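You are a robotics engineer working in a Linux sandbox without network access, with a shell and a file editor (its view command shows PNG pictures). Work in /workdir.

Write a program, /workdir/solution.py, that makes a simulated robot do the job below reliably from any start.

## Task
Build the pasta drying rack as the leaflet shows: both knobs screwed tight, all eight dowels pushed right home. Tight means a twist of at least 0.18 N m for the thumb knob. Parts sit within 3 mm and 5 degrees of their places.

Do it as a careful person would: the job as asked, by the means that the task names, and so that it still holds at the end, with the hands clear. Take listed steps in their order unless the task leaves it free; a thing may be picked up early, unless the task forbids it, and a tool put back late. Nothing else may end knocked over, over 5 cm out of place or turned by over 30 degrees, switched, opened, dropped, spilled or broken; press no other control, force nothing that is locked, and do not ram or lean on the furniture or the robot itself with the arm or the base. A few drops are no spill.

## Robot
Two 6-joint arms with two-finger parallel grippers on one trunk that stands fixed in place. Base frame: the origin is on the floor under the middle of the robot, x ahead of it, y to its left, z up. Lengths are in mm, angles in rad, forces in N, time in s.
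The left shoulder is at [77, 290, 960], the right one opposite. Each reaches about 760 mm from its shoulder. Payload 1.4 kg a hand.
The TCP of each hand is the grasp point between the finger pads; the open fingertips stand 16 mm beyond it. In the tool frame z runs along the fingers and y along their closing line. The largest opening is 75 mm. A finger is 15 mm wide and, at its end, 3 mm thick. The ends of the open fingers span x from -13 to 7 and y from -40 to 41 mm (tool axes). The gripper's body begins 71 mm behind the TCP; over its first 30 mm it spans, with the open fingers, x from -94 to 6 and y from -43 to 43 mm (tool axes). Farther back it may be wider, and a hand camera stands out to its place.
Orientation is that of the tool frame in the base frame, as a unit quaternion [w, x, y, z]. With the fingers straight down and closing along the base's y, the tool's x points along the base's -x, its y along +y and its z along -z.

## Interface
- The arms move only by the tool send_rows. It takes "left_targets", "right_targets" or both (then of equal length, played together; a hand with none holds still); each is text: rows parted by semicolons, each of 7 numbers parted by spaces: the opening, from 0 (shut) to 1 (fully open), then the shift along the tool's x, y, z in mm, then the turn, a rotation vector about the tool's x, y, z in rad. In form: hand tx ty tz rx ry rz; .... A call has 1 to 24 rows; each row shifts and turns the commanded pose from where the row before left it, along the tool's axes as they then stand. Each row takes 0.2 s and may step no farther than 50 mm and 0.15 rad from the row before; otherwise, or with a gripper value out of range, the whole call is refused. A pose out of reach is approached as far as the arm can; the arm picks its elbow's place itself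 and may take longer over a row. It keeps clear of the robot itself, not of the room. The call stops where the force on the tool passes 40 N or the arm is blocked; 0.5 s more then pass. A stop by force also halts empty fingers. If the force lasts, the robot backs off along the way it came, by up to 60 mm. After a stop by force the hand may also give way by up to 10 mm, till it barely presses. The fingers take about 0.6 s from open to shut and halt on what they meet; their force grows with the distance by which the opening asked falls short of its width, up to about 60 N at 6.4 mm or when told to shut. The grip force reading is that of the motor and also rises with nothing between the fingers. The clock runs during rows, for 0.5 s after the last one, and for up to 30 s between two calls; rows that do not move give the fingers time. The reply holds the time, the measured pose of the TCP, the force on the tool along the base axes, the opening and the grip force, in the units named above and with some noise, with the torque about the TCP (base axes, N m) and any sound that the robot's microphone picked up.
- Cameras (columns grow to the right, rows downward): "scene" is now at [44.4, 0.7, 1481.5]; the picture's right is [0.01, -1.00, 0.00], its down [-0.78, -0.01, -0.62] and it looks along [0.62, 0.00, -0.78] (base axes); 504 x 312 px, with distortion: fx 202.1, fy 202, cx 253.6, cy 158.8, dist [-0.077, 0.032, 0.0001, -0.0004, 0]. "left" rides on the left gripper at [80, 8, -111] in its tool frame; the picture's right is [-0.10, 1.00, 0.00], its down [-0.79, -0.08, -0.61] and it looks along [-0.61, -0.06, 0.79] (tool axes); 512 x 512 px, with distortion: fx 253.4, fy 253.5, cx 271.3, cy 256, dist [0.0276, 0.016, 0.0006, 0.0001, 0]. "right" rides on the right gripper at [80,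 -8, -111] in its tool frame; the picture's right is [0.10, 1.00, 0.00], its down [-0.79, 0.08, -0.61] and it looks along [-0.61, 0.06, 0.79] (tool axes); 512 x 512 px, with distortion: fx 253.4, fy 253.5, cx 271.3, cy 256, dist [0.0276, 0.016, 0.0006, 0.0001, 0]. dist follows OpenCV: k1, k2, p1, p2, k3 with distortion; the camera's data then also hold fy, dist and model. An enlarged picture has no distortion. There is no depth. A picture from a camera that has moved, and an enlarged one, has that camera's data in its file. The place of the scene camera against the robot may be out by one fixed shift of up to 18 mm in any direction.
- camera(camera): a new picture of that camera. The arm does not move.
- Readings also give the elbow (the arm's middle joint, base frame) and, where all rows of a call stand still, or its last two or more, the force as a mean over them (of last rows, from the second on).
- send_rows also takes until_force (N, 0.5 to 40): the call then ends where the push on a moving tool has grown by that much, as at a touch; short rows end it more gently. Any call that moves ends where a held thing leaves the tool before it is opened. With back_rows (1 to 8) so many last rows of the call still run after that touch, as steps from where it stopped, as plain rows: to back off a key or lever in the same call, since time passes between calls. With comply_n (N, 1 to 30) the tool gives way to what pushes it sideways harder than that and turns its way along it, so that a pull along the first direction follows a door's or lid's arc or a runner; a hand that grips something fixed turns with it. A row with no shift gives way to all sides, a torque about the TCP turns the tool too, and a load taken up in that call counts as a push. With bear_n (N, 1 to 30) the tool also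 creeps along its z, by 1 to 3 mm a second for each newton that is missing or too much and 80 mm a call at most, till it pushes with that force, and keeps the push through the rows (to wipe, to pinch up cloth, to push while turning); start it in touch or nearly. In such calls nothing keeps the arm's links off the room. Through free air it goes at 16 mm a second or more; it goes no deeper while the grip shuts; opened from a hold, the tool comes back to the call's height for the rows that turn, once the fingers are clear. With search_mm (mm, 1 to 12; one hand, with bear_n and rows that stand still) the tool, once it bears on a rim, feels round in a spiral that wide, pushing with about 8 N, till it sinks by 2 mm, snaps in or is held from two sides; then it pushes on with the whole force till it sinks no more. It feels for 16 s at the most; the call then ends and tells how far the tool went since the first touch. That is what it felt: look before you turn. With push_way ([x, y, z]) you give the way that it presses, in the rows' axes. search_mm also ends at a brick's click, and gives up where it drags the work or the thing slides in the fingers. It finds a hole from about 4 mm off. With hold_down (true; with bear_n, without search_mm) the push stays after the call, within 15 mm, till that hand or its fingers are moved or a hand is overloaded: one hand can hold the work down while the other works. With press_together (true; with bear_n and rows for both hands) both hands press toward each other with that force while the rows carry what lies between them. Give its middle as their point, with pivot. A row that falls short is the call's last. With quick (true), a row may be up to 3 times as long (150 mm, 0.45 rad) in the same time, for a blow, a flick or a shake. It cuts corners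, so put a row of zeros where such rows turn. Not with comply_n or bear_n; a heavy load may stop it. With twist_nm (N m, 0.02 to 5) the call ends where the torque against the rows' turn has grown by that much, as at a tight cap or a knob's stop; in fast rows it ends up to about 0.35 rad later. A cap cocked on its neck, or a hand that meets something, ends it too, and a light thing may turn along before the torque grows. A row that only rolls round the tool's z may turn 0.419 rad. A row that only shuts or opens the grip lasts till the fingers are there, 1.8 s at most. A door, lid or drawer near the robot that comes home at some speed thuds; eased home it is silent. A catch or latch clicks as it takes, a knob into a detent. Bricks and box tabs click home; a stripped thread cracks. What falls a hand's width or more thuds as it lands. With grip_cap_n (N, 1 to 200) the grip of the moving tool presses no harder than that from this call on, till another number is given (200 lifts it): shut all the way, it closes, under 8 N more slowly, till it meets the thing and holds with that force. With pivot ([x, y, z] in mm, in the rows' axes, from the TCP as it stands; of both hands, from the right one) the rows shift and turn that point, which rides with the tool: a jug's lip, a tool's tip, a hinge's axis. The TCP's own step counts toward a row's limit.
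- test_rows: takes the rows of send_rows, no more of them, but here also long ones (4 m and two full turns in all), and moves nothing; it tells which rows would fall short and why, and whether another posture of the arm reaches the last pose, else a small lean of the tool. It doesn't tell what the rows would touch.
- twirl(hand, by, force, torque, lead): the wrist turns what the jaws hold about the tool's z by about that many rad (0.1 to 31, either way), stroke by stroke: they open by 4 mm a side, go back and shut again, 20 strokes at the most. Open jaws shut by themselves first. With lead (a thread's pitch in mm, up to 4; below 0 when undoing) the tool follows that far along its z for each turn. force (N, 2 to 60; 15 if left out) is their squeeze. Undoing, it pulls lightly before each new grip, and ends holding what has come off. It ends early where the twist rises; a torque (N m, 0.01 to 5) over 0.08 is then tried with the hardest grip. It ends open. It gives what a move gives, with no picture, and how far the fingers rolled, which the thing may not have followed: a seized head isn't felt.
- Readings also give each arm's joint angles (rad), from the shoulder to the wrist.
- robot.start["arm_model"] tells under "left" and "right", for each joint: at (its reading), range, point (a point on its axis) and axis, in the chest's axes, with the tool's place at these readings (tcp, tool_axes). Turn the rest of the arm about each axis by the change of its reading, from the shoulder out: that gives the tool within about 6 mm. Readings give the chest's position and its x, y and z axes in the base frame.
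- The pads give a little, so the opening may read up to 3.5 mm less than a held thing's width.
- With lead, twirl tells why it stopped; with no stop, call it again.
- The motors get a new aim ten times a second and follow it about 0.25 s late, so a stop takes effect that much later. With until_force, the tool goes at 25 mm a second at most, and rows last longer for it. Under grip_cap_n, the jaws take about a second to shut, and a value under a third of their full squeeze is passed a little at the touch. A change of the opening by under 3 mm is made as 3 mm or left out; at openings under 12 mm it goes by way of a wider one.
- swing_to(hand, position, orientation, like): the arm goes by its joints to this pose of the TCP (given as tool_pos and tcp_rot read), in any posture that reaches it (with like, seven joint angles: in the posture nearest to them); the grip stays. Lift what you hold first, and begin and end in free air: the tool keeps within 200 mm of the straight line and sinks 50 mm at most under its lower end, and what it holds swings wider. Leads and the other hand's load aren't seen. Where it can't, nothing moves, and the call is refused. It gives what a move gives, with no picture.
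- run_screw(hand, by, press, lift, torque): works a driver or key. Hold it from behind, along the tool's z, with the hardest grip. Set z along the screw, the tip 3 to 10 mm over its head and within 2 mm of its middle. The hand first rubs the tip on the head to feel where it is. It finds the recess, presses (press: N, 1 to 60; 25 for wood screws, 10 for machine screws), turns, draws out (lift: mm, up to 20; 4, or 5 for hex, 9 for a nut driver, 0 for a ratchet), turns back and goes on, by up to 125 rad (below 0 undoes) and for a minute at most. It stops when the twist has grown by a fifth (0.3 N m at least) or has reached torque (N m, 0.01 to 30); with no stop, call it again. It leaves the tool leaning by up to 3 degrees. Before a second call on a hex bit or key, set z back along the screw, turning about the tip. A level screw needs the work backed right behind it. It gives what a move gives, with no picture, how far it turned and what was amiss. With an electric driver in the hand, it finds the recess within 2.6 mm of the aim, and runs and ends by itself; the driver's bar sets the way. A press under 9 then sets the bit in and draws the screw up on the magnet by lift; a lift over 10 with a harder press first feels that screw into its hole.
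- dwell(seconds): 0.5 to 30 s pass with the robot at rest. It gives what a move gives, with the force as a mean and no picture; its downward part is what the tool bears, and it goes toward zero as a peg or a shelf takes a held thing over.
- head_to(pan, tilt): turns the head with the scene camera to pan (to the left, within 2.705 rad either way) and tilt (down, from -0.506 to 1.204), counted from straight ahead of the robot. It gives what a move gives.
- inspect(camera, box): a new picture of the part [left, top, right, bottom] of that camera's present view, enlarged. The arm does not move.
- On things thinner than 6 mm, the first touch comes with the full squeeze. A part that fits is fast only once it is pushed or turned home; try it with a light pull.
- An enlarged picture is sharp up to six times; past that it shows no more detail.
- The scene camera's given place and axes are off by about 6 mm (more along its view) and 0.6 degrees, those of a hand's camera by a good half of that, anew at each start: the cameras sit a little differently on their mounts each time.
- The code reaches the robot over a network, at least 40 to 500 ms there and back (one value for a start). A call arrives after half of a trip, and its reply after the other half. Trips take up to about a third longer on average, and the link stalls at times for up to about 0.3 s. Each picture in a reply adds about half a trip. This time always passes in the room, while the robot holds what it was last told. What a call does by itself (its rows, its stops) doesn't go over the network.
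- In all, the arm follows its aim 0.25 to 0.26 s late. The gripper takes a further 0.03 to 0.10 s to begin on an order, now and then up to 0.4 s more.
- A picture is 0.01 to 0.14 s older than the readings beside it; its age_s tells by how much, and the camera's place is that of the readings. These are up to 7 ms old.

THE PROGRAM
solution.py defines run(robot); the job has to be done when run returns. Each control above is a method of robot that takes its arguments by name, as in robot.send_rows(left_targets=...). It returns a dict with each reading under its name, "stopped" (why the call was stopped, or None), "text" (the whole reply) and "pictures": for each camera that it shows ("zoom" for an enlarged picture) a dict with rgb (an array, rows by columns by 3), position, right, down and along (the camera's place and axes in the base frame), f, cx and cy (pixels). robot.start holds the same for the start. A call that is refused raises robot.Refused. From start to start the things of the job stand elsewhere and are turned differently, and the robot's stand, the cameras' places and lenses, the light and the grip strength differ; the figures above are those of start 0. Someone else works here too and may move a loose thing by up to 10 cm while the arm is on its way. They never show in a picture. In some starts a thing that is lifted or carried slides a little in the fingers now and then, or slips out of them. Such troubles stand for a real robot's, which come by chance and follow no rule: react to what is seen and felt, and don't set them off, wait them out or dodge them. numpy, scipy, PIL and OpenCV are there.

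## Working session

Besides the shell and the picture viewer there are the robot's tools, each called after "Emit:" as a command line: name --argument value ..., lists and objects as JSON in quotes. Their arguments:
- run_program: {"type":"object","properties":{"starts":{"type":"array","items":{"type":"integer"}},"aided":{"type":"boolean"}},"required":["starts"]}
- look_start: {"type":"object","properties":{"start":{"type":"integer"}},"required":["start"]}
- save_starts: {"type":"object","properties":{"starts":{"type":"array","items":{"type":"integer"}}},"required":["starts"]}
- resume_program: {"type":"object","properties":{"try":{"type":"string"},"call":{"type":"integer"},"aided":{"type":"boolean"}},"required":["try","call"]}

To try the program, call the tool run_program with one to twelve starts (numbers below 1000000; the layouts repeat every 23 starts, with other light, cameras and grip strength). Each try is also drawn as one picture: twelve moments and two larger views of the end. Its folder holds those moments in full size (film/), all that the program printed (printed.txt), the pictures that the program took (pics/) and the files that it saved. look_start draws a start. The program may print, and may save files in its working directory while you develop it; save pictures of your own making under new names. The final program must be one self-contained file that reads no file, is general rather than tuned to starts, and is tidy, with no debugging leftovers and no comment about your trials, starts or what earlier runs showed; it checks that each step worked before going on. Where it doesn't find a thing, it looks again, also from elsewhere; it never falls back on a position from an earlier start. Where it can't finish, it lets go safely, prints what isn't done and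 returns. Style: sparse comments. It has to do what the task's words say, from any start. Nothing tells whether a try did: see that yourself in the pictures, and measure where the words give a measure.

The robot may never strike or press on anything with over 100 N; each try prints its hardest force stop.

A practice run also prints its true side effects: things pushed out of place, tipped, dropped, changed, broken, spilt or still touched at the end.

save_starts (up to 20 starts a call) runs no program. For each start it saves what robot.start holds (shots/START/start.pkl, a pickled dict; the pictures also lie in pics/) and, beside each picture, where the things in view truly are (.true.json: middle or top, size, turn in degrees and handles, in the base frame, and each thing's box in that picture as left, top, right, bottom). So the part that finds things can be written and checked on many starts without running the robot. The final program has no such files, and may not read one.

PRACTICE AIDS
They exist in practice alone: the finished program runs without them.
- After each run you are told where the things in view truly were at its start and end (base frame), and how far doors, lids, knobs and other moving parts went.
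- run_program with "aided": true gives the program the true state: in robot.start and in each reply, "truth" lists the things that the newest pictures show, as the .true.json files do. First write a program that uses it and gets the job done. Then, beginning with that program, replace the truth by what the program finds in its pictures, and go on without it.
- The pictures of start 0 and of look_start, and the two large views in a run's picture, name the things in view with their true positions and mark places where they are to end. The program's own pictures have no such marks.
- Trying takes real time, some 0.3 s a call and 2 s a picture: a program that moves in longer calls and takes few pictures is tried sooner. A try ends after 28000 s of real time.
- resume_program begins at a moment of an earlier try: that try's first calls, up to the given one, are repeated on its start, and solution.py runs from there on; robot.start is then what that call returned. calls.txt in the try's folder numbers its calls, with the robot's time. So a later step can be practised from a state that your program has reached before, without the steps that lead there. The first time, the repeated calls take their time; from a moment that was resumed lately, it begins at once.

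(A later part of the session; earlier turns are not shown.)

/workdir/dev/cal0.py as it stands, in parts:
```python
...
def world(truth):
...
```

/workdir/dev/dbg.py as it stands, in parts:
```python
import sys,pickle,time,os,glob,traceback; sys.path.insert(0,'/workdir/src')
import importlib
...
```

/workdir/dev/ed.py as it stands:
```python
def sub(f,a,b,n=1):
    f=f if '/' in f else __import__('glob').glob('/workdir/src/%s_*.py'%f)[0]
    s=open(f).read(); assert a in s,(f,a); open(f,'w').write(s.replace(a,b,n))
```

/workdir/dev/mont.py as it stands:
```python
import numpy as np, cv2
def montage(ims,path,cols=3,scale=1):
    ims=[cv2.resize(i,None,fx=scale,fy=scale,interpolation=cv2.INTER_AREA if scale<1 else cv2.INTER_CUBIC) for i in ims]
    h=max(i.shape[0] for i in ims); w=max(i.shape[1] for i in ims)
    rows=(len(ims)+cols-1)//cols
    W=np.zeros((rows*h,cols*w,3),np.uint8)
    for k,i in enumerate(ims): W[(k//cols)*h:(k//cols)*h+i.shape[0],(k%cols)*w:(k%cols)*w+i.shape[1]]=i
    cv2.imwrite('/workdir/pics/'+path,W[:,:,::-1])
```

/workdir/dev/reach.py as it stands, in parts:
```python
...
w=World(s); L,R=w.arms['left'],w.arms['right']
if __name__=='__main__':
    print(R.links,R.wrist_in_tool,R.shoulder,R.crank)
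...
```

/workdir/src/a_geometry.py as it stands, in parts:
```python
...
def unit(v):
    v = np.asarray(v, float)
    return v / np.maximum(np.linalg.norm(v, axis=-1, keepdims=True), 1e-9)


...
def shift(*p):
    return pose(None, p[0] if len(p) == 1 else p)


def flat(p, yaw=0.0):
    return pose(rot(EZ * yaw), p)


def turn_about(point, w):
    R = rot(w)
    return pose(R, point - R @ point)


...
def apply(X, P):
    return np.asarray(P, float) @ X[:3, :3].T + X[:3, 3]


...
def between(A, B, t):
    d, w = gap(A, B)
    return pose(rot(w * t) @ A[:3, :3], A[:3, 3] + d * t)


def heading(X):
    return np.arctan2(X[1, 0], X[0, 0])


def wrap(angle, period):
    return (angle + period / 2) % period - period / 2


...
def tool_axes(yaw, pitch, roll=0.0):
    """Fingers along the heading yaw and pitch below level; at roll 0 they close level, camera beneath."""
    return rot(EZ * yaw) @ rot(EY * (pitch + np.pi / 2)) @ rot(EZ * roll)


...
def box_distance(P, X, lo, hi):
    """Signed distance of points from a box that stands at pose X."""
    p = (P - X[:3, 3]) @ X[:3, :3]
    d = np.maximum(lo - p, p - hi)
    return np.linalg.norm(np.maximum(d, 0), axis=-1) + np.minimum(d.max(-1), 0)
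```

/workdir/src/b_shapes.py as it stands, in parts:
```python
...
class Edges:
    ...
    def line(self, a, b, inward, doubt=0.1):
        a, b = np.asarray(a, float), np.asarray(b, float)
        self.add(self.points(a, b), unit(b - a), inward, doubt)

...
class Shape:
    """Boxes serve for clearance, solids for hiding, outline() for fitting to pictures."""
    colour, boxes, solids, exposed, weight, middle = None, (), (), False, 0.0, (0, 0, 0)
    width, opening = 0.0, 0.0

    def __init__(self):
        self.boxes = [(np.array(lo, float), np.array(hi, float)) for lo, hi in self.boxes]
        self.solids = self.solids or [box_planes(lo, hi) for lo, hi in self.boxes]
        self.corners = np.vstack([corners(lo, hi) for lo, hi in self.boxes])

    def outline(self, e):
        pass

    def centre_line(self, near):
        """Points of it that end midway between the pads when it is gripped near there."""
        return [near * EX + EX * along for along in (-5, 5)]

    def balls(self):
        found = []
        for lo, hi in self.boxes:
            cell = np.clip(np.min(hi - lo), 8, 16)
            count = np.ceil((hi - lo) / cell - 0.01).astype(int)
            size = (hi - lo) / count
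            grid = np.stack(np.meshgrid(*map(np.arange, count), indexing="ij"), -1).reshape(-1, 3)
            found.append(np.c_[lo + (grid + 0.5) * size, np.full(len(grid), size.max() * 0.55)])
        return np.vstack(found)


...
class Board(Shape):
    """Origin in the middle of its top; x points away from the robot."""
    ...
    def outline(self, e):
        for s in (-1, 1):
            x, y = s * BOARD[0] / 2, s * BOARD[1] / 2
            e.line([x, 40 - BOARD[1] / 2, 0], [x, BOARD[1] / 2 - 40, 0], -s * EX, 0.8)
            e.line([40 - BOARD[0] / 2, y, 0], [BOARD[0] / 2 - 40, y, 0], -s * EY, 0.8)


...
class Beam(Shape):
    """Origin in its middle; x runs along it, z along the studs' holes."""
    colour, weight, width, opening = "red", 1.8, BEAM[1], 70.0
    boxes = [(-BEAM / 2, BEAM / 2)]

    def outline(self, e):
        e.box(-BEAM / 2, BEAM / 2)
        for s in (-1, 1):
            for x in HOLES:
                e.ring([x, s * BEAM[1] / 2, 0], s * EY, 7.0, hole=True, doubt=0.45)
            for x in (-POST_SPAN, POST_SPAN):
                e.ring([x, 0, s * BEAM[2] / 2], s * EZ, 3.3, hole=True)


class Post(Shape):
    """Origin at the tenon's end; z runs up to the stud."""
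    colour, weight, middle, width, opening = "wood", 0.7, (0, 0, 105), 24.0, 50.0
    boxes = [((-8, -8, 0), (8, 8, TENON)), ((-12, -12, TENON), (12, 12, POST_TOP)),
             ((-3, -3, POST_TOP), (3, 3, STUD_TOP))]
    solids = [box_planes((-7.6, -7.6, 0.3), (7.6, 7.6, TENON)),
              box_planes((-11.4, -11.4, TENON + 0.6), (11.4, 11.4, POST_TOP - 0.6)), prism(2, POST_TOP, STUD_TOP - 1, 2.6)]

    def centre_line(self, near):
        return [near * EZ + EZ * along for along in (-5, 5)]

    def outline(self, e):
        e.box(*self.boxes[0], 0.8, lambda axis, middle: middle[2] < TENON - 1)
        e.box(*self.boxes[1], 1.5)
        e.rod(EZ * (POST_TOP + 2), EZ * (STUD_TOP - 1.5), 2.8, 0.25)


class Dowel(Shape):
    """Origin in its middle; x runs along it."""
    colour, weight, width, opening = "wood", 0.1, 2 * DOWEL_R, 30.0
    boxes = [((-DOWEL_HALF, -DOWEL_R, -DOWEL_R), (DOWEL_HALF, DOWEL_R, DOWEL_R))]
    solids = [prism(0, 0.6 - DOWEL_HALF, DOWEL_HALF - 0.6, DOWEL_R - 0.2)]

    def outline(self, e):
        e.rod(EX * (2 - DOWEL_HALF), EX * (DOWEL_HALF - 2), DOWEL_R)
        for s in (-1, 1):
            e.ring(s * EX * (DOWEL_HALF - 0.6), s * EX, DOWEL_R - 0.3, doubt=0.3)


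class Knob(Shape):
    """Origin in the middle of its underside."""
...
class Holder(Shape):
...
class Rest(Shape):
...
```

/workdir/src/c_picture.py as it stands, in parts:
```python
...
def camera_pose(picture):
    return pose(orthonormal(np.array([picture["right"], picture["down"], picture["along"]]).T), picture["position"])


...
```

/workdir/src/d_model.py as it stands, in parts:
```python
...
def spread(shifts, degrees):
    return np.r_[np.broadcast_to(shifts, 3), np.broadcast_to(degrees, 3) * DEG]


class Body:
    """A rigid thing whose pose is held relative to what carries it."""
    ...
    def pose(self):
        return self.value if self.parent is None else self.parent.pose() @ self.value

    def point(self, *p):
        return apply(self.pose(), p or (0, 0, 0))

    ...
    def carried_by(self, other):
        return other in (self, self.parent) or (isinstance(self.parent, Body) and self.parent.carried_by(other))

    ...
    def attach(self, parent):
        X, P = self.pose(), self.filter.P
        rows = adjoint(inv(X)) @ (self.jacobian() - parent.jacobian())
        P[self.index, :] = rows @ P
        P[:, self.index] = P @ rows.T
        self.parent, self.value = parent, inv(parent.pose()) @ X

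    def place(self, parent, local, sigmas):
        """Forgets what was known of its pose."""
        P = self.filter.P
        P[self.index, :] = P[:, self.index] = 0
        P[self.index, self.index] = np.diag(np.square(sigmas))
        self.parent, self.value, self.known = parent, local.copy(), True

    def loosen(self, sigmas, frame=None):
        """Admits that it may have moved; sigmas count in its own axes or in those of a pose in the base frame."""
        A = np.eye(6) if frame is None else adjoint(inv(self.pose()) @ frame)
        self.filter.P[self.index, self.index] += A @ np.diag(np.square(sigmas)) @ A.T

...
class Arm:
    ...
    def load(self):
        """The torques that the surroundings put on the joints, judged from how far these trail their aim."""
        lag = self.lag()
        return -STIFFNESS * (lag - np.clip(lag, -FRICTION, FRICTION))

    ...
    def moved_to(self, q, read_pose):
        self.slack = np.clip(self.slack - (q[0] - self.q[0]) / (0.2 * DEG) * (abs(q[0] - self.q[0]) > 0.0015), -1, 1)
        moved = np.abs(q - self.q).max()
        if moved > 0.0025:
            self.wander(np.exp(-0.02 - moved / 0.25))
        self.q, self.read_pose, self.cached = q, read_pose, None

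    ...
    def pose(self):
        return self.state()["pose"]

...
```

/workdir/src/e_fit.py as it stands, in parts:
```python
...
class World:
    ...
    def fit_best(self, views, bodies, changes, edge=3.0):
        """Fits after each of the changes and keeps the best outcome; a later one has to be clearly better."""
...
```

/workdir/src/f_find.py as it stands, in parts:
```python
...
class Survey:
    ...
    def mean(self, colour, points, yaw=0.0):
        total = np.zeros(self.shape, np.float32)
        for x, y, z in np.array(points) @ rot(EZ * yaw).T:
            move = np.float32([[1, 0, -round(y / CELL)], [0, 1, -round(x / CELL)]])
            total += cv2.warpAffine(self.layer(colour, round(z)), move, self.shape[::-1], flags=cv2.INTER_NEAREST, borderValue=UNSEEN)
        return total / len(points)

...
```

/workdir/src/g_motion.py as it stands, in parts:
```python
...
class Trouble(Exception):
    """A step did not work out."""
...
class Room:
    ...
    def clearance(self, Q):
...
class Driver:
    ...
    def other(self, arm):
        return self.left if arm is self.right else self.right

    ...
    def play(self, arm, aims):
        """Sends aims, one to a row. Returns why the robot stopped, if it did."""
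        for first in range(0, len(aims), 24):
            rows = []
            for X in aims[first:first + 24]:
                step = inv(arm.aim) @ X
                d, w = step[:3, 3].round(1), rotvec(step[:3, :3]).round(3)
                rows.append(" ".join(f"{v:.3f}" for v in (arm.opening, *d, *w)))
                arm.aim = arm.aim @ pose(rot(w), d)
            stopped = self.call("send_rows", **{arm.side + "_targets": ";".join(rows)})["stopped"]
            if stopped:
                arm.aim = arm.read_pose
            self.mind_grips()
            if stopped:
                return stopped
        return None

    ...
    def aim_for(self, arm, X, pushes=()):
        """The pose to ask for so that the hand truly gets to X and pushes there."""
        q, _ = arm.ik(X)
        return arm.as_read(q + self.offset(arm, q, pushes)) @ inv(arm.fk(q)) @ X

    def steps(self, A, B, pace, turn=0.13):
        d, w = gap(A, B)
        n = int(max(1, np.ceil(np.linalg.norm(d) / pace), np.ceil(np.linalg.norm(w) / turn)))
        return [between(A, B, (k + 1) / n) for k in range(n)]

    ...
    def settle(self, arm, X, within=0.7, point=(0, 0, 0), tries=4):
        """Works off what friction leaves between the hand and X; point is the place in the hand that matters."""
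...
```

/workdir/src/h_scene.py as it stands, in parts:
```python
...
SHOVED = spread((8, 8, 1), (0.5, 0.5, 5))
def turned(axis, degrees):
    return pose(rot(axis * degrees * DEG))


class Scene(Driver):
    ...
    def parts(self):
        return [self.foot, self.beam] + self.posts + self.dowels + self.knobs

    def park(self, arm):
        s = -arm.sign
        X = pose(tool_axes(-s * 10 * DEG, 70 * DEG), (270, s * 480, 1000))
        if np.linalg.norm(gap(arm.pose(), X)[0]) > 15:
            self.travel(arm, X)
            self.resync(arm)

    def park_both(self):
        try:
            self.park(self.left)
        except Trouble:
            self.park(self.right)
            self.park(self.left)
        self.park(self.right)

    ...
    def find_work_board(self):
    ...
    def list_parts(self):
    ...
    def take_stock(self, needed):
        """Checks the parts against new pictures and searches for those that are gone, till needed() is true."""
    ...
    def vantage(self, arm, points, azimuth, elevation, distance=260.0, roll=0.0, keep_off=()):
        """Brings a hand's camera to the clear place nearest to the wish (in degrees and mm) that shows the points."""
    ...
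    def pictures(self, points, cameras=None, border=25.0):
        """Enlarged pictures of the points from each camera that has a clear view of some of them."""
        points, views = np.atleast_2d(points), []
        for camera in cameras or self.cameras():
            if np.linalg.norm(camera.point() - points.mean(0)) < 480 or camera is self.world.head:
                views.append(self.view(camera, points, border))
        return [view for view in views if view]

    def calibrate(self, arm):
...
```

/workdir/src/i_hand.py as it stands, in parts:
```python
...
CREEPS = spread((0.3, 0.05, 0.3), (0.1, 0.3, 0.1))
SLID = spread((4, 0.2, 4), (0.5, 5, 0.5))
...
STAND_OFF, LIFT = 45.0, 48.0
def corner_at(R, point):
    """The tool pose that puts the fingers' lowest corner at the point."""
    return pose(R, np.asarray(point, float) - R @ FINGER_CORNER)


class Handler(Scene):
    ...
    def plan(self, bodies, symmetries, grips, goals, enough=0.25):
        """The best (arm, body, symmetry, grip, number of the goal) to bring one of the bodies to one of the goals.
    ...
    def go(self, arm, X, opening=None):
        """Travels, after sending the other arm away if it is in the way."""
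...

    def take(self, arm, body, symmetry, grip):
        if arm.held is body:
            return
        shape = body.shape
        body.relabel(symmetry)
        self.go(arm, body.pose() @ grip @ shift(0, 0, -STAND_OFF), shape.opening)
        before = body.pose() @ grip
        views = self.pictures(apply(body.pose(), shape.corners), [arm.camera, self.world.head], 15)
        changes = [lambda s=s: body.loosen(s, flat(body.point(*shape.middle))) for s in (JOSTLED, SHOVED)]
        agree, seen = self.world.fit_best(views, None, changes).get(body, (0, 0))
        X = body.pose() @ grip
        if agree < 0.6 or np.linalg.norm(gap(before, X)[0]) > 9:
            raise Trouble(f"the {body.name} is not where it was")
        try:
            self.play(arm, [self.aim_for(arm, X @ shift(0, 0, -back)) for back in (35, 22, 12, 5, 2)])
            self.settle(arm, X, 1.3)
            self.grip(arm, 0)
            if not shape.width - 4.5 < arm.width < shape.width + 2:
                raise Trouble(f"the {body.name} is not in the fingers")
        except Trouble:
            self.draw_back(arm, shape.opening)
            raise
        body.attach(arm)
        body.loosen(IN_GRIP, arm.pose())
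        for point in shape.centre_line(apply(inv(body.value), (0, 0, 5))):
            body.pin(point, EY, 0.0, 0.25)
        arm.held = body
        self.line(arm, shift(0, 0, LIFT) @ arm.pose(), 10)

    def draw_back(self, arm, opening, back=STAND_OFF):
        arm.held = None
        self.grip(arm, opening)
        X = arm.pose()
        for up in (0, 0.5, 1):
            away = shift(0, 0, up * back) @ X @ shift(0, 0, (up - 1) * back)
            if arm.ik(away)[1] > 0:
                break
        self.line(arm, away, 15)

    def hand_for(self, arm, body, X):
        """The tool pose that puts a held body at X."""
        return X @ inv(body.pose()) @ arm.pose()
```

```bash
cd /workdir; cat > /tmp/e.py <<'E'
from ed import sub
sub('b','''    """Boxes serve for clearance, solids for hiding, outline() for fitting to pictures."""''',
'''    """Boxes serve for clearance, solids for hiding, outline() for fitting to pictures.

    A part goes to its seat along way; its tips meet their counterparts when it is depth short of home.
    """''')
sub('b','''    width, opening = 0.0, 0.0
''','''    width, opening, way, depth, tips = 0.0, 0.0, -EZ, 0.0, [(0, 0, 0)]
''')
sub('b','''    colour, weight, width, opening = "red", 1.8, BEAM[1], 70.0
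''','''    colour, weight, width, opening = "red", 1.8, BEAM[1], 70.0
    depth, tips = STUD_TOP - POST_TOP, [(x, 0, -BEAM[2] / 2) for x in (-POST_SPAN, POST_SPAN)]
''')
sub('b','''    colour, weight, middle, width, opening = "wood", 0.7, (0, 0, 105), 24.0, 50.0
''','''    colour, weight, middle, width, opening, depth = "wood", 0.7, (0, 0, 105), 24.0, 50.0, TENON
''')
sub('b','''    colour, weight, width, opening = "wood", 0.1, 2 * DOWEL_R, 30.0
''','''    colour, weight, width, opening = "wood", 0.1, 2 * DOWEL_R, 30.0
    way, depth, tips = EX, HOLE_DEPTH, [(DOWEL_HALF, 0, 0)]
''')
sub('g','''        """Sends aims, one to a row. Returns why the robot stopped, if it did."""
''','''        """Sends aims, one to a row. Returns why the robot stopped, if it did."""
        aims = [X for A, B in zip([arm.aim] + aims, aims) for X in self.steps(A, B, 48.0, 0.145)]
''')
sub('h','''    def park(self, arm):''','''    def rack(self):
        return [body for body in self.parts() if body.carried_by(self.foot)]

    def park(self, arm):''')
sub('i','''    def take(self, arm, body, symmetry, grip):
        if arm.held is body:
            return
        shape = body.shape
''','''    def take(self, arm, body, symmetry, grip, lift=LIFT):
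        shape = body.shape
''')
sub('i','''        body.attach(arm)
''','''        self.origins[body] = body.parent, body.value.copy()
        body.attach(arm)
''')
sub('i','''        arm.held = body
        self.line(arm, shift(0, 0, LIFT) @ arm.pose(), 10)
''','''        arm.held = body
        self.line(arm, shift(0, 0, lift) @ arm.pose(), 10)

    def put_back(self, arm):
        body = arm.held
        parent, local = self.origins[body]
        X = self.hand_for(arm, body, parent.pose() @ local)
        self.go(arm, shift(0, 0, LIFT) @ X)
        self.settle(arm, shift(0, 0, 22) @ X)
        self.line(arm, X, 4)
        body.place(parent, local, SHOVED)
        self.draw_back(arm, body.shape.opening)
''')
E
PYTHONPATH=dev python3 /tmp/e.py && cat > src/j_feed.py <<'E'
from i_hand import *

NUDGED = spread((0.4, 0.4, 0), (0, 0, 0.2))
SWAYED = spread((0.15, 0.8, 0.05), (0.2, 0, 0.1))
HOVER = 28.0


class Feed:
    """Leads a held part along a line to its seat on the rack, and learns on the way what friction and sag leave over.

    Distances count from home, against the way in.
    """

    def __init__(self, job, arm, base, seat):
        self.job, self.arm, self.body, self.base, self.seat = job, arm, arm.held, base, seat
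        self.shape, self.trim = self.body.shape, np.zeros(6)
        self.tip = np.mean(self.shape.tips, 0)
        self.out = self.distance()

    def goal(self):
        return self.base.pose() @ self.seat

    def way(self):
        return self.goal()[:3, :3] @ self.shape.way

    def mouths(self):
        return apply(self.goal(), self.shape.tips) - self.way() * self.shape.depth

    def miss(self):
        G, X = self.goal(), self.body.pose()
        return apply(G, self.tip) - apply(X, self.tip), gap(X, G)[1]

    def distance(self):
        return self.miss()[0] @ self.way()

    def aside(self):
        return self.miss()[0] - self.way() * self.distance()

    def hand(self, out, side=0.0):
        G = self.goal()
        X = shift(self.trim[:3] + side - self.way() * out) @ turn_about(apply(G, self.tip), self.trim[3:]) @ G
        return self.job.hand_for(self.arm, self.body, X)

    def aim(self, out, force=0.0, side=0.0):
        return self.job.aim_for(self.arm, self.hand(out, side), [(self.way() * force, self.body.point(*self.tip))])

    def move(self, out, force=0.0, pace=10.0):
        self.out = out
        return self.job.play(self.arm, self.job.steps(self.arm.aim, self.aim(out, force), pace, 0.04))

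    def look(self, whole=False):
        """Measures the part against the rack; either may have shifted."""
        job, body, views = self.job, self.body, []
        if whole:
            views = job.pictures(np.vstack([apply(body.pose(), self.shape.corners), self.mouths()]), None, 20)
        for mouth, tip in zip(self.mouths(), apply(body.pose(), self.shape.tips)) if not whole else ():
            views += job.pictures([mouth + self.way() * 25, tip - self.way() * 40], None, 30)

        def admit(slide, scale):
            body.loosen(slide, self.arm.pose())
            job.foot.loosen(NUDGED * scale)
            if job.beam.fitted:
                job.beam.loosen(SWAYED * scale)

        changes = [lambda: admit(CREEPS, 1), lambda: admit(SLID, 4)] + [lambda: admit(SLID * 3, 10)] * whole
        report = job.world.fit_best(views, [body] + job.rack(), changes)
        for part in (body, self.base):
            agree, seen = report.get(part, (0, 0))
            if agree < 0.5:
                raise Trouble(f"the {part.name} is not where it should be")

    def arrive(self, *wishes):
        """Brings the part before its seat and has the other hand's camera look on from each wish in turn."""
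        job, watcher = self.job, self.job.other(self.arm)
        self.out = self.shape.depth + HOVER
        job.go(self.arm, self.hand(self.out))
        for number, (azimuth, elevation, distance) in enumerate(wishes):
            job.vantage(watcher, self.mouths(), watcher.sign * azimuth, elevation, distance, keep_off=[self.hand(0)])
            if number == 0:
                self.look(whole=True)
            self.look()

    def approach(self, until, step, gain, lag=9.0):
        """Steps on until so far from home; False if something holds it up."""
        while self.distance() > until:
            if self.distance() - self.out > lag:
                return False
            self.trim += gain * np.r_[self.aside(), self.miss()[1]]
            self.move(self.out - step)
        return True

    def line_up(self):
        self.move(self.shape.depth + 20)
        self.approach(self.shape.depth + 9, 2.0, 0.35)
        self.look()
        return self.approach(self.shape.depth + 2.5, 1.2, 0.22)

    def wiggle(self, force, radius):
        u = unit(np.cross(self.way(), [0.6, 0.5, 0.6]))
        turns = np.linspace(0, 0.999, 17)[1:]
        sides = [(u * np.cos(t * 4.5 * np.pi) + np.cross(self.way(), u) * np.sin(t * 4.5 * np.pi)) * radius * np.sin(t * np.pi) ** 0.6
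                 for t in turns]
        self.move(self.distance() - 3, force)
        self.job.play(self.arm, [self.aim(self.out, force, side) for side in sides])

    def enter(self, force):
        """Brings the tips in, starting anew when they meet a rim."""
        inside = self.shape.depth - 4.5
        for _ in range(6):
            if self.line_up():
                if not self.approach(inside, 2.0, 0.0):
                    self.wiggle(force, 4.0)
                self.look()
                if self.distance() < inside + 1.5:
                    return
            self.move(self.distance() + 3)
        raise Trouble(f"the {self.body.name} would not go in")

    def press_home(self, force, within):
        for _ in range(4):
            self.trim[:3] -= self.aside() * 0.5
            self.approach(0.0, 3.0, 0.0, 6.0)
            self.move(self.distance() - 2, force)
            self.move(self.distance() - 1.5)
            self.look()
            if self.distance() < within:
                return
            self.wiggle(force, 2.5)
        raise Trouble(f"the {self.body.name} would not go home")

    def back_out(self):
        if self.arm.held is self.body and self.distance() < self.shape.depth + 15:
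            self.move(self.shape.depth + HOVER, pace=4.0)
E
cat > src/k_build.py <<'E'
from j_feed import *

POST_SEAT = FOOT[2] / 2 - TENON
BEAM_SEAT = shift(0, 0, POST_SEAT + POST_TOP + BEAM[2] / 2)
BEST_PLACE = np.array([400.0, 0.0])
FIRST_TURN, KNOB_GAP = 62, STUD_TOP - POST_TOP - BEAM[2]
FIRM_TWIST = 0.33

POST_GRIPS = [(abs(pitch - 35) / 300, pose(tool_axes(0, pitch * DEG), (-3, 0, 142))) for pitch in (35, 27, 18, 8)]
BEAM_GRIPS = [(abs(pitch - 52) / 300 + abs(x + 5) / 300, pose(tool_axes(0, pitch * DEG), (x, 0, 6)))
              for pitch in (52, 46, 40, 58) for x in (-5, -25)]
KNOB_GRIPS = [(abs(pitch - 50) / 400, corner_at(tool_axes(0, pitch * DEG), EZ * 3)) for pitch in (50, 44, 38, 56)]
DOWEL_GRIPS = [(abs(pitch - 75) / 300 + (10 - deep) / 60, corner_at(tool_axes(0, pitch * DEG), -EZ * deep))
               for pitch in (75, 65, 85) for deep in (10, 3.5)]


class Builder(Handler):
    """The steps of the leaflet."""

    def __init__(self, robot):
        super().__init__(robot)
        self.origins, self.seats, self.wound, self.tight = {}, {}, {}, set()

    def bring(self, bodies, symmetries, grips, base, seats, ways=()):
        """Takes up a loose one of the bodies for one of the (cost, seat) choices; returns its feed."""
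        bodies = [body for body in bodies if not body.fitted]
        shape = bodies[0].shape
        ways = [shift(-shape.way * out) for out in (shape.depth + HOVER, shape.depth, 0)] + list(ways)
        goals = [(cost, [base.pose() @ seat @ X for X in ways]) for cost, seat in seats]
        choice = self.plan(bodies, symmetries, grips, goals)
        for arm in (self.left, self.right):
            if choice is None and arm.held:
                self.put_back(arm)
                choice = self.plan(bodies, symmetries, grips, goals)
        if choice is None:
            raise Trouble(f"no {bodies[0].name} lies where a hand can bring it to its place")
        arm, body, symmetry, grip, k = choice
        if arm.held is not body:
            self.take(arm, body, symmetry, grip)
        self.feed = Feed(self, arm, base, seats[k][1])
        return self.feed

    def let_go(self, feed, sigmas):
        body = feed.body
        self.feed = feed.arm.held = None
        self.grip(feed.arm, body.shape.opening)
        body.place(feed.base, feed.seat, sigmas)
        body.fitted, self.seats[body] = True, feed.seat
        self.draw_back(feed.arm, body.shape.opening)

    def standing_out(self, body):
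        """Measures how far a fitted part is from home."""
        seat, way = self.seats[body], body.shape.way
        views = self.pictures(apply(body.pose(), body.shape.corners), None, 25)

        def admit(scale):
            self.foot.loosen(NUDGED * scale)
            body.loosen(spread(np.abs(way) * 1.2 * scale, 0))
            if self.beam.fitted:
                self.beam.loosen(SWAYED * scale)

        report = self.world.fit_best(views, self.rack(), [lambda: admit(1), lambda: admit(4)])
        if report.get(body, (0, 0))[0] < 0.5:
            self.lose(body)
        return -(inv(seat) @ body.value)[:3, 3] @ way

    def lose(self, body):
        body.attach(self.board)
        body.known = body.fitted = False
        raise Trouble(f"the {body.name} has left its place")

    def better_place(self, arm, seat):
        """Where the arms can work best on the rack, among the places to which the held post can slide the foot."""
        start, (lo, hi) = self.foot.pose(), self.foot.shape.boxes[0]
        others = np.vstack([apply(b.pose(), b.shape.balls()[:, :3]) for b in self.world.bodies
                            if b.known and b.parent is self.board and b is not self.foot])
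        apart = lambda X: box_distance(others, X, lo, hi).min()
        grid = np.stack(np.meshgrid(np.arange(-180, 61, 10), np.arange(-120, 121, 10), np.linspace(0, 1, 5)), -1).reshape(-1, 3)
        cost = np.linalg.norm((start[:2, 3] + grid[:, :2] - BEST_PLACE) * (1, 0.7), axis=1) \
            + 0.12 * np.linalg.norm(grid[:, :2], axis=1) + 3 * np.abs(heading(start) / DEG * grid[:, 2])
        room, least = self.room(arm, ignore=[self.foot, arm.held], alone=True), min(apart(start), 45)
        for dx, dy, keep in grid[np.argsort(cost)]:
            target = flat(start[:3, 3] + (dx, dy, 0), heading(start) * keep)
            if self.inside(inv(self.board.pose()) @ target)[0] < 72 or apart(target) < least:
                continue
            path = [between(start, target, t) for t in np.linspace(0, 1, 12)]
            Q, margin = arm.ik(np.array([self.hand_for(arm, arm.held, X @ seat) for X in path]))
            if min(map(apart, path)) > min(least - 1, 22) and margin.min() > 0.03 and room.clearance(Q).min() > 8:
                return target
        return start

    def slide_foot(self, feed):
        arm, post, seat = feed.arm, feed.body, feed.seat
        start, target, trim = self.foot.pose(), self.better_place(arm, seat), np.zeros(4)
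        d, w = gap(start, target)
        if np.linalg.norm(d) < 15 and abs(w[2]) < 4 * DEG:
            return
        self.park(self.other(arm))
        count = int(max(np.linalg.norm(d) / 20, abs(w[2]) / 0.1)) + 1
        for k in range(1, count + 4):
            wanted = between(start, target, min(k / count, 1)) @ seat
            X = shift(trim[:3]) @ wanted @ flat((0, 0, 0), trim[3])
            pull = unit(d) * 1.2 * (k <= count)
            self.play(arm, self.steps(arm.aim, self.aim_for(arm, self.hand_for(arm, post, X), [(pull, post.point())]), 5, 0.03))
            miss, turn = gap(post.pose(), wanted)
            trim += 0.4 * np.r_[miss[:2], 0, turn[2]]
            now = inv(self.board.pose()) @ post.pose() @ inv(seat)
            self.foot.place(self.board, flat(np.r_[now[:2, 3], FOOT[2] / 2], heading(now)), spread((2, 2, 0.1), (0.06, 0.06, 2)))
            if np.linalg.norm(miss) > 15:
                break
        feed.trim[:] = 0
        feed.look(whole=True)

    def set_post(self):
        taken = [self.seats[post][0, 3] for post in self.posts if post.fitted]
        seats = [(0.03 * (x < 0) + 0.02 * abs(quarter), shift(x, 0, POST_SEAT) @ turned(EZ, 90 * quarter))
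                 for x in (POST_SPAN, -POST_SPAN) if x not in taken for quarter in (-1, 0, 1)]
        feed = self.bring(self.posts, [turned(EZ, 90 * k) for k in range(4)], POST_GRIPS, self.foot, seats)
        feed.arrive((75, 35, 240))
        feed.enter(2.5)
        feed.press_home(3.0, 1.5)
        self.slide_foot(feed)
        self.let_go(feed, spread((0.2, 0.2, 0.1), (0.4, 0.4, 0.8)))
        self.confirm(feed.body)

    def set_beam(self):
        symmetries = [turned(EZ, a) @ turned(EX, b) for a in (0, 180) for b in (0, 180)]
        feed = self.bring([self.beam], symmetries, BEAM_GRIPS, self.foot, [(0, BEAM_SEAT)])
        feed.arrive((75, -8, 270))
        feed.enter(2.5)
        feed.press_home(4.0, 1.5)
        self.let_go(feed, spread((0.5, 1, 0.2), (0.3, 0.1, 0.4)))
        self.confirm(self.beam)

    def confirm(self, body):
        out = self.standing_out(body)
        print('   standing out', body.name, round(out, 2))
        if out < 2:
            body.pin(np.zeros(3), EZ, self.seats[body][2, 3], 0.1)

    def start_knob(self, post):
        """Sets a knob on a stud and turns it till it holds against a pull."""
        turns = [turned(EZ, yaw) for yaw in range(-180, 180, 10)]
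        seats = [(0, shift(0, 0, STUD_TOP) @ X) for X in turns]
        feed = self.bring(self.knobs, turns, KNOB_GRIPS, post, seats, [turned(EZ, -FIRST_TURN * t) for t in (0.5, 1)])
        arm, knob = feed.arm, feed.body
        feed.arrive((30, 12, 240), (90, 12, 240))
        for _ in range(5):
            feed.line_up()
            feed.approach(-4.0, 1.5, 0.0, 7.0)
            feed.look()
            print('   knob rests', feed.distance(), feed.aside())
            if np.linalg.norm(feed.aside()) > 2.5:
                continue
            top, X = feed.mouths()[0], shift(feed.aside()) @ arm.pose()
            swing = [turn_about(top, -EZ * a * DEG) @ X for a in np.linspace(0, FIRST_TURN, 12)[1:]]
            self.play(arm, [self.aim_for(arm, Y, [(-EZ * 2, top)]) for Y in swing])
            level = knob.point()[2]
            self.line(arm, shift(0, 0, 9.5) @ swing[-1])
            print('   rose', knob.point()[2] - level)
            if knob.point()[2] - level < 2.5:
                self.line(arm, shift(0, 0, 1) @ swing[-1])
                self.wound[knob] = FIRST_TURN * DEG
                self.let_go(feed, spread((0.1, 0.1, 0.3), (0.3, 0.3, 0)))
                return
        raise Trouble("the knob would not take the thread")

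    def knob_hand(self, knob, yaw, pitch):
        return corner_at(tool_axes(yaw, pitch), knob.point() + EZ * 4)

    def widest_swing(self, knob):
        """The best (arm, pitch, first heading, last heading) for strokes round a knob."""
        yaws, swings = np.arange(150, -151, -3) * DEG, []
        for arm in (self.left, self.right):
            room = self.room(arm, ignore=[knob], width=knob.shape.opening, alone=True)
            for pitch in np.array([40, 35, 45, 30, 50]) * DEG:
                good = np.ones(len(yaws), bool)
                for dip, least in ((0, 0.06), (4 * DEG, -1)):
                    Q, margin = arm.ik(np.array([self.knob_hand(knob, yaw, pitch - dip) for yaw in yaws]))
                    good &= (margin > least) & (room.clearance(Q) > 2)
                ends = np.flatnonzero(np.diff(np.r_[0, good, 0])).reshape(-1, 2)
                for first, last in ends:
                    spare = max(last - first - 32, 0) // 2
                    swings.append((last - first - 2 * spare + 0.1 * spare - abs(pitch / DEG - 40) * 0.15, arm, pitch,
                                   yaws[first + spare], yaws[last - 1 - spare]))
        if not swings or max(s[0] for s in swings) < 6:
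            raise Trouble("no hand can turn the knob")
        return max(swings, key=lambda swing: swing[0])[1:]

    def look_at_knob(self, arm, knob):
        views = self.pictures([knob.point() + EZ * 25, knob.point() - EZ * 35], [arm.camera], 30)

        def admit(scale):
            knob.loosen(spread((0.05, 0.05, 0.3), 0))
            self.foot.loosen(NUDGED * scale)

        if self.world.fit_best(views, self.rack(), [lambda: admit(1), lambda: admit(8)]).get(knob, (0, 0))[0] < 0.4:
            raise Trouble("the knob is not where it should be")
        return knob.value[2, 3] - POST_TOP - BEAM[2]

    def twist(self, arm):
        """The hand's twist on a knob, by the motors' torque and by how far the wrist trails its aim."""
        return (self.reply[arm.side + "_moment"][2] - gap(arm.read_pose, arm.aim)[1][2] / DEG * 0.26) / 2

    def screw_down(self, knob):
        arm, pitch, first, last = self.widest_swing(knob)
        print('   swing', arm.side, pitch / DEG, first / DEG, last / DEG)
        hand, opening = lambda yaw: self.knob_hand(knob, yaw, pitch), knob.shape.opening - 4
        yaws, trim, twists = np.linspace(first, last, int((first - last) / 0.12) + 2), np.zeros(3), []
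        self.park(self.other(arm))
        self.go(arm, hand(first) @ shift(0, 0, -STAND_OFF), opening)
        self.look_at_knob(arm, knob)
        self.line(arm, hand(first), 10)
        self.turning = arm
        for stroke in range(150):
            self.settle(arm, hand(first), 3.0)
            to_go = THREAD_TURNS - self.wound[knob] / (2 * np.pi)
            if stroke % 2 == 0 or to_go < 1.5:
                seen = self.look_at_knob(arm, knob)
                trim += 0.4 * gap(arm.pose(), hand(first))[0]
                print('   stroke', stroke, 'to go', round(to_go, 2), 'gap', round(seen, 2), 'trim', trim)
            if to_go < -2:
                break
            if min(to_go, seen) - (first - last) / (2 * np.pi) > 0.4 and not twists:
                self.grip(arm, 0, [self.aim_for(arm, hand(yaw)) for yaw in yaws[1:]])
            elif self.feel_for_stop(arm, hand, first, last, twists):
                if seen > 2:
                    raise Trouble("the knob binds before it is down")
                self.turning = None
                self.draw_back(arm, opening)
                self.tight.add(knob)
                return
            if arm.width < knob.shape.width - 6:
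                raise Trouble("the fingers missed the knob")
            self.wound[knob] += first - last
            knob.value[2, 3] -= (first - last) / (2 * np.pi)
            self.grip(arm, opening, [self.aim_for(arm, shift(trim + EZ * 4 * (k > 1)) @ hand(yaws[k])) for k in range(len(yaws) - 1)[::-1]])
        raise Trouble("the knob does not get tight")

    def feel_for_stop(self, arm, hand, first, last, twists):
        """One stroke in small steps; True once the twist has risen firmly over that of free running."""
        self.grip(arm, 0)
        yaw, rise = first, 0.0
        while yaw > last + 0.01:
            free = np.clip(np.median(twists), 0.03, 0.25) if len(twists) > 5 else 0.12
            yaw = max(yaw - (3.5 if rise > 0.08 or yaw == first else 8) * DEG, last)
            self.line(arm, hand(yaw))
            twists.append(self.twist(arm))
            rise = twists[-1] - free
            print('      yaw %.0f twist %.2f free %.2f' % (yaw / DEG, twists[-1], free), self.reply[arm.side + "_moment"][2])
            if rise > FIRM_TWIST and twists[-2:][0] - free > 0.2 or min(twists[-5:]) - free > 0.25 and len(twists) > 4:
                self.line(arm, hand(yaw + 1.5 * DEG))
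                return True
        return False

    def set_knob(self, post):
        if not any(knob.parent is post for knob in self.knobs):
            self.start_knob(post)
        self.screw_down(next(knob for knob in self.knobs if knob.parent is post))

    def dowel_seat(self, x, side, roll=0):
        return flat((x, side * (BEAM[1] / 2 - HOLE_DEPTH + DOWEL_HALF), 0), -side * np.pi / 2) @ turned(EX, roll)

    def set_dowel(self, x, side):
        rolls = range(-70, 71, 10)
        symmetries = [turned(EZ, a) @ turned(EX, b) for a in (0, 180) for b in range(-180, 180, 10)]
        seats = [(abs(roll) / 1500, self.dowel_seat(x, side, roll)) for roll in rolls]
        near = [dowel for dowel in self.dowels if (inv(self.foot.pose()) @ dowel.pose())[1, 3] * side > 0 and dowel.known and not dowel.fitted]
        feed = self.bring(near or self.dowels, symmetries, DOWEL_GRIPS, self.beam, seats)
        feed.arrive((35, 15, 260))
        feed.enter(0.5)
        feed.press_home(0.5, 0.8)
        self.let_go(feed, spread((0.4, 0.3, 1.5), (0, 1.5, 0.8)))
        print('   standing out', round(self.standing_out(feed.body), 2))
E
cat > src/l_run.py <<'E'
from k_build import *


class Job(Builder):
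    def prepare(self):
        self.park_both()
        self.find_work_board()
        self.list_parts()
        self.take_stock(lambda: True)
        for arm in (self.left, self.right):
            self.calibrate(arm)
        self.take_stock(lambda: all(body.known for body in self.parts()))

    def free_hands(self):
        feed, turning, self.feed, self.turning = self.feed, self.turning, None, None
        if feed is not None:
            feed.back_out()
        if turning is not None:
            self.draw_back(turning, Knob.opening)

    def attempt(self, step, *arguments, tries=5):
        for left in reversed(range(tries)):
            try:
                if left < tries - 1:
                    self.free_hands()
                    self.park_both()
                    self.take_stock(lambda: all(body.known for body in self.parts()))
                return step(*arguments)
            except Trouble as trouble:
                print('TROUBLE', trouble)
                if not left:
                    raise

    def build(self):
        self.prepare()
        while not all(post.fitted for post in self.posts):
            self.attempt(self.set_post)
        self.attempt(self.set_beam)
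        for post in sorted(self.posts, key=lambda post: -post.point()[0]):
            self.attempt(self.set_knob, post)
        for side in (1, -1):
            for x in HOLES:
                self.attempt(self.set_dowel, x, side)
        self.park_both()


def run(robot):
    job = Job(robot)
    try:
        job.build()
    except Trouble as trouble:
        print("Not done:", trouble)
E
sed -i 's/self.origins, self.seats, self.wound, self.tight = {}, {}, {}, set()/self.origins, self.seats, self.wound, self.tight = {}, {}, {}, set()\n        self.feed = self.turning = None/' src/k_build.py; cd src; python3 -c "import l_run"; python3 -c "
import pickle;s=pickle.load(open('/workdir/shots/3/start.pkl','rb'));print(s.keys());print({k:v for k,v in s['pictures']['scene'].items() if k!='rgb'})"; cat ../shots/3/pics/000_scene.true.json | head -c 900; grep -n "def prepare\|def survey\|def find_parts" -A22 ../bak/src_a/h_scene.py | head -60; cat ../runs/020_start7/solution.py
```

```text
dict_keys(['stopped', 'text', 'clock', 'left_tool_pos', 'left_tcp_rot', 'left_ft_force', 'left_moment', 'left_grip_width', 'left_finger_force', 'left_joint angles', 'left_elbow', 'right_tool_pos', 'right_tcp_rot', 'right_ft_force', 'right_moment', 'right_grip_width', 'right_finger_force', 'right_joint angles', 'right_elbow', 'chest position', 'chest axes', 'head pan, tilt', 'pictures', 'arm_model'])
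{'position': array([  30.9,    3. , 1467.5]), 'right': array([ 0.0395, -0.9992,  0.    ]), 'down': array([-0.8744, -0.0346, -0.4839]), 'along': array([ 0.4835,  0.0191, -0.8751]), 'f': 257.3, 'cx': 253.6, 'cy': 158.8, 'fy': 257.2, 'dist': array([-0.077 ,  0.032 ,  0.0001, -0.0004,  0.    ]), 'model': 'radial', 'age_s': 0.036}
{"time_s": 0.0, "things": [{"name": "pasta rack foot", "centre": [479.0, 9.0, 762.0], "size": [120.0, 250.0, 20.0], "yaw": 91.0, "tilt": 0, "foot_top_z": [752.0, 772.0], "box": [242, 107, 282, 175]}, {"name": "pasta rack post", "centre": [528.0, -114.0, 864.0], "size": [24.0, 24.0, 224.0], "yaw": -91.0, "tilt": 0, "foot_top_z": [752.0, 976.0], "box": [296, 80, 313, 129]}, {"name": "pasta rack post", "centre": [527.0, -194.0, 864.0], "size": [24.0, 24.0, 224.0], "yaw": -91.0, "tilt": 0, "foot_top_z": [752.0, 976.0]}, {"name": "pasta rack beam", "centre": [473.0, 132.0, 767.0], "size": [44.0, 240.0, 30.0], "yaw": -83.0, "tilt": 0, "foot_top_z": [752.0, 782.0], "box": [217, 106, 233, 174]}, {"name": "drying dowel", "centre": [320.0, 319.0, 766.0], "size": [12.0, 12.0, 150.0], "yaw": 179.0, "tilt": 90, "foot_top_z": [760.0, 772.0], "box": [134, 176, 183, 183]}, {"name": "drying dowel", "cent38:    def find_parts(self):
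39-        views = self.overview()
40-        self.world.fit(views)
41-        survey, add = Survey(self.world, views, self.board), self.world.add
42-        half_turn = np.arange(-90, 90, 3.0) * DEG
43-        (score, X), = survey.search("red", *slab_pattern(250, 120, 20), half_turn)
44-        self.foot = add("foot", Foot(), self.board, X @ shift(0, 0, FOOT[2] / 2), ON_BOARD)
45-        (score, X), = survey.search("red", *slab_pattern(240, 44, 30, 9), half_turn, bonus=survey.without(X, FOOT[:2] / 2))
46-        self.beam = add("beam", Beam(), self.board, X @ shift(0, 0, BEAM[2] / 2), ON_BOARD)
47-        self.posts, self.dowels, self.knobs = [], [], []
48-        taken = 0
49-        for score, X in survey.search("wood", *POST_PATTERN, count=2, bonus=survey.mean("dark", HOLDER_PATTERN, 0)):
50-            holder = add("holder", Holder(), self.board, X, spread((5, 5, 0), (0, 0, 1)))
51-            self.posts.append(add("post", Post(), holder, np.eye(4), spread((0.4, 0.4, 0.1), (0.6, 0.6, 1))))
52-            taken = taken + survey.without(X, (30, 30))
53-        for score, X in survey.search("wood", *slab_pattern(150, 12, 15, 8), half_turn, count=8, apart=12):
54-            rest = add("rest", Rest(), self.board, X, spread((5, 5, 0), (0, 0, 2)))
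55-            self.dowels.append(add("dowel", Dowel(), rest, shift(0, 0, DOWEL_REST), spread((0.5, 0.5, 0.2), (0, 0.1, 0.2))))
56-            taken = taken + survey.without(X, (70, 30))
57-        plain = np.maximum(survey.mean("grey", KNOB_TOP, 0), survey.mean("dark", KNOB_TOP, 0))
58-        for score, X in survey.search("dark", *KNOB_PATTERN, count=2, apart=14, bonus=taken + 0.5 * plain):
59-            self.knobs.append(add("knob", Knob(), self.board, X, spread((5, 5, 0.15), (0.1, 0.1, 0))))
60-        for body in self.world.bodies:
import sys; sys.path.insert(0,'/workdir/dev')
from dbg import *
def fs(f,tag=''):
    a=f.arm; j=f.job
    print('  [%d] %s out %.1f dist %.1f aside'%(j.count,tag,f.out,f.distance()),f.aside(),'ang',f.miss()[1]/DEG,'trim',f.trim[:3],f.trim[3:]/DEG,'F',j.force(a),'w %.1f'%a.width)
def run(robot):
    tofile()
    j=Handler(robot); watch(j)
    j.park(j.left); j.park(j.right); j.find_work_board(); j.find_parts()
    j.calibrate(j.left); j.park(j.left); j.calibrate(j.right); compare(j); arms(j)
    save(j,'cal7')
    a=j.right; L=j.left
    post=max(j.posts,key=lambda p:p.point()[1])
    G=pose(tool_axes(0,45*DEG),(-3,0,165))
    j.pick(a,post,G,50,24,[(0,0,165)])
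    j.line(a,shift(0,0,50)@a.pose(),10)
    goal=lambda: j.foot.pose()@shift(100,0,10-18)
    f=Feed(j,a,post,goal,(0,0,0),(0,0,-1))
    j.travel(a,f.hand(18+30))
    mouth=j.foot.point(100,0,14)
    print(j.vantage(L,mouth,-70,38,230))
    save(j,'post7')
    f.out=48
    cams=[L.camera,j.world.head]
    def look():
        j.look([mouth,post.point(0,0,30)],cams,25,[post,j.foot]); print('   doubt',post.doubt(j.foot,(0,0,0))); compare(j,['post','foot'])
    j.look(apply(post.pose(),post.shape.corners),cams,15)
    look(); fs(f)
    for k in range(7): f.step(2.5,.45); fs(f)
    look(); fs(f)
    while f.distance()>21: f.step(1.5,.25); fs(f)
    look(); fs(f)
    for k in range(14):
        f.step(1.5,.25 if f.distance()>19 else 0); fs(f)
        if f.distance()-f.out>8: break
    post.loosen(SLIDES,a.pose()); j.foot.loosen(JOSTLED*.3); look(); fs(f)
    for F in (2,4,6,8,10,13,16,20):
        f.move(f.distance()-3,F); fs(f,'F%d'%F); say(j)
        if f.distance()>15 and F>3: break
    f.move(f.distance(),0); fs(f)
    post.loosen(SLIDES,a.pose()); j.foot.loosen(JOSTLED*.3); look(); fs(f)
    save(j,'in7')
```

```bash
cd /workdir; cat > dev/mock.py <<'E'
"""Runs the planning on the true layouts with a robot that just follows its aims."""
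import sys,json,pickle,time; sys.path.insert(0,'/workdir/src'); sys.path.insert(0,'/workdir/dev')
from dbg import *
def things(s):
    th={}
    for c in ['scene','left','right']:
        for t in json.load(open(f'/workdir/shots/{s}/pics/000_{c}.true.json'))['things']: th[(t['name'],tuple(t['centre']))]=t
    return list(th.values())
class R:
    class Refused(Exception): pass
class Mock(Job):
    def __init__(s,n):
        r=R(); r.start=pickle.load(open(f'/workdir/shots/{n}/start.pkl','rb')); super().__init__(r); s.n=n; s.rows=0; s.calls=0; s.worst=9
        for a in (s.left,s.right): a.value[:]=0; a.cached=None
        s.world.fit=s.world.fit_best=lambda v,b=None,*a:{x:(1,50) for x in s.world.bodies}
        s.world.head=Body(s.world.filter,None,camera_pose(r.start['pictures']['scene']),np.zeros(6),name='scene')
    def prepare(s):
        T=things(s.n); g=lambda n:[t for t in T if t['name'].endswith(n)]
        D=g('dowel'); P=g('post')
        if g('board'): b=g('board')[0]; B=flat((*b['centre'][:2],752),(b['yaw']+90)*DEG)
        else:
            yaw=wrap(P[0]['yaw']*DEG,np.pi/2); p=max(P,key=lambda t:t['centre'][1]); B=flat((*p['centre'][:2],752),yaw)@shift(-100,130,0)
        s.board=s.world.add('board',Board(),None,B,np.zeros(6)); s.list_parts(); z=spread(.1,.1)
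        def put(b,X): b.place(s.board,inv(B)@X,z)
        t=g('foot')[0]; put(s.foot,flat(t['centre'],wrap((t['yaw']+90)*DEG,np.pi)))
        t=g('beam')[0]; put(s.beam,flat(t['centre'],wrap((t['yaw']+90)*DEG,np.pi)))
        for b,y in zip(s.posts,(-130,-210)): put(b,B@shift(100,y,0)); s.world.add('stand',Holder(),s.board,shift(100,y,0),np.zeros(6))
        for b,(x,y) in zip(s.dowels,[(x,y) for x in (-115,-75,-35,5) for y in (300,-300)]):
            put(b,B@flat((x,y,14),np.pi/2)); s.world.add('stand',Rest(),s.board,flat((x,y,0),np.pi/2),np.zeros(6))
        for b,t in zip(s.knobs,g('knob')):
            c=np.array(t['centre'],float)
            if t['tilt']==0 or not REAL: put(b,shift(c[0]+(30 if t['tilt'] and t['tilt']<90 else 0),c[1],752 if c[2]>750 else 740))
            else: put(b,shift(c)@turned(EY,-t['tilt'])@shift(0,0,-8.5))
        s.park_both()
    def offset(s,arm,q,pushes=()): return np.zeros(6)
    def resync(s,arm): pass
    def pictures(s,*a,**k): return []
    def take_stock(s,*a): pass
    def view(s,*a,**k): return None
    def line(s,arm,X,pace=25.0):
        if arm.held is not None and arm.held.name=='knob' and abs(X[2,3]-arm.pose()[2,3]-9.5)<.01: return
        return super().line(arm,X,pace)
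    def twist(s,arm):
        k=[k for k in s.knobs if k.fitted and k not in s.tight][0]
        return 0.1+0.5*(s.wound[k]>5.4*2*np.pi)
    def take(s,arm,body,*a,**k): s.want=body.shape.width; return super().take(arm,body,*a,**k)
    def play(s,arm,aims):
        s.calls+=1; s.rows+=len(aims)
        Q,m=arm.ik(np.array(aims))
        if m.min()<0: print('   !! margin',round(m.min(),3),traceback.extract_stack()[-3].name,traceback.extract_stack()[-2].name)
        arm.aim=aims[-1]; arm.width=max(arm.opening*75,s.want if arm.opening==0 else 0); arm.moved_to(Q[-1],arm.aim)
REAL='real' in sys.argv
if __name__=='__main__':
    import io,contextlib
    for n in [int(a) for a in sys.argv[1:] if a.isdigit()] or range(23):
        j=Mock(n); t=time.time(); buf=io.StringIO()
        with contextlib.redirect_stdout(buf):
            try: j.build()
            except Trouble as e: print('FAILED',e)
            except Exception: traceback.print_exc(file=buf)
        print('==',n,'foot',j.foot.point().round(),round(heading(j.foot.pose())/DEG),'calls',j.calls,'rows',j.rows,'%.0fs'%(time.time()-t))
        L=[l for l in buf.getvalue().split('\n') if l and not any(k in l for k in ('stroke','yaw ','standing out','rests','rose'))]
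        print('\n'.join(L if 'v' in sys.argv else [l for l in L if 'plan' not in l]))
E
cd dev; time python3 mock.py 7 v
```

```text
== 7 foot [410.  28. 762.] 0 calls 74 rows 213 2s
   plan right post [540. -92. 752.] 0 0 1 0.26
   plan right post [ 540. -172.  752.] 0 0 2 0.23
TROUBLE no beam lies where a hand can bring it to its place
TROUBLE no beam lies where a hand can bring it to its place
TROUBLE no beam lies where a hand can bring it to its place
TROUBLE no beam lies where a hand can bring it to its place
TROUBLE no beam lies where a hand can bring it to its place
FAILED no beam lies where a hand can bring it to its place
real	0m2.234s
user	0m2.759s
sys	0m0.060s
```

```bash
cd /workdir/dev; cat > /tmp/t.py <<'E'
from mock import *
j=Mock(7); j.prepare(); j.set_post(); j.set_post(); j.park_both()
print([p.point() for p in j.posts])
for a in (j.left,j.right):
  for c,G in BEAM_GRIPS[:3]:
    X=j.beam.pose()@G; P=np.array([X@shift(0,0,-b) for b in (0,15,30,45)]); Q,m=a.ik(P)
    P2=np.array([shift(0,0,o)@j.foot.pose()@BEAM_SEAT@G for o in (64,36,0)]); Q2,m2=a.ik(P2)
    print(a.side,m,j.room(a,width=70,alone=True).clearance(Q),m2,j.room(a,width=70,alone=True,ignore=[j.beam]).clearance(Q2))
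E
PYTHONPATH=. python3 /tmp/t.py
```

```text
Traceback (most recent call last):
  File "/tmp/t.py", line 1, in <module>
    from mock import *
  File "/workdir/dev/mock.py", line 3, in <module>
    from dbg import *
  File "/workdir/dev/dbg.py", line 4, in <module>
    globals().update({k:v for k,v in vars(importlib.import_module(os.path.basename(last)[:-3])).items() if not k.startswith('__')})
                                          ~~~~~~~~~~~~~~~~~~~~~~~^^^^^^^^^^^^^^^^^^^^^^^^^^^^^
  File "/workdir/src/l_run.py", line 1, in <module>
    from k_build import *
  File "/workdir/src/k_build.py", line 1, in <module>
    from j_feed import *
  File "/workdir/src/j_feed.py", line 1, in <module>
    from i_hand import *
  File "/workdir/src/i_hand.py", line 1, in <module>
    from h_scene import *
  File "/workdir/src/h_scene.py", line 1, in <module>
    from g_motion import *
  File "/workdir/src/g_motion.py", line 1, in <module>
    from f_find import *
  File "/workdir/src/f_find.py", line 1, in <module>
    from e_fit import *
  File "/workdir/src/e_fit.py", line 1, in <module>
    from d_model import *
  File "/workdir/src/d_model.py", line 1, in <module>
    from c_picture import *
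  File "/workdir/src/c_picture.py", line 1, in <module>
    from b_shapes import *
  File "/workdir/src/b_shapes.py", line 1, in <module>
    from a_geometry import *
  File "/workdir/src/a_geometry.py", line 1, in <module>
    import cv2
ModuleNotFoundError: No module named 'cv2'
```

```bash
cd /workdir/dev; PYTHONPATH=.:$PYTHONPATH python3 /tmp/t.py
```

```text
   plan right post [540. -92. 752.] 0 0 1 0.26
   standing out post 0.0
   plan right post [ 540. -172.  752.] 0 0 2 0.23
   standing out post 0.0
[array([510.,  28., 754.]), array([310.,  28., 754.])]
left [0.82 0.79 0.76 0.73] [ 5.78 11.96 12.08 17.41] [0.4  0.46 0.53] [-3.56 -2.86 -3.14]
left [0.74 0.71 0.68 0.66] [ 5.78 11.96 12.08 17.41] [0.43 0.49 0.56] [-1.76 -1.09 -3.6 ]
left [0.72 0.68 0.65 0.61] [ 6.42 11.96 11.97 15.81] [0.47 0.52 0.59] [ 1.58  0.12 -2.9 ]
right [-0.37 -0.34 -0.31 -0.29] [-28.25 -29.88 -31.55 -33.26] [0.25 0.32 0.4 ] [-14.   -14.95 -15.12]
right [-0.29 -0.26 -0.24 -0.22] [-31.68 -33.36 -35.08 -36.85] [0.29 0.36 0.44] [-19.43 -18.81 -18.61]
right [-0.25 -0.22 -0.19 -0.17] [-30.97 -32.83 -34.73 -36.67] [0.33 0.4  0.47] [-17.77 -17.05 -17.25]
```

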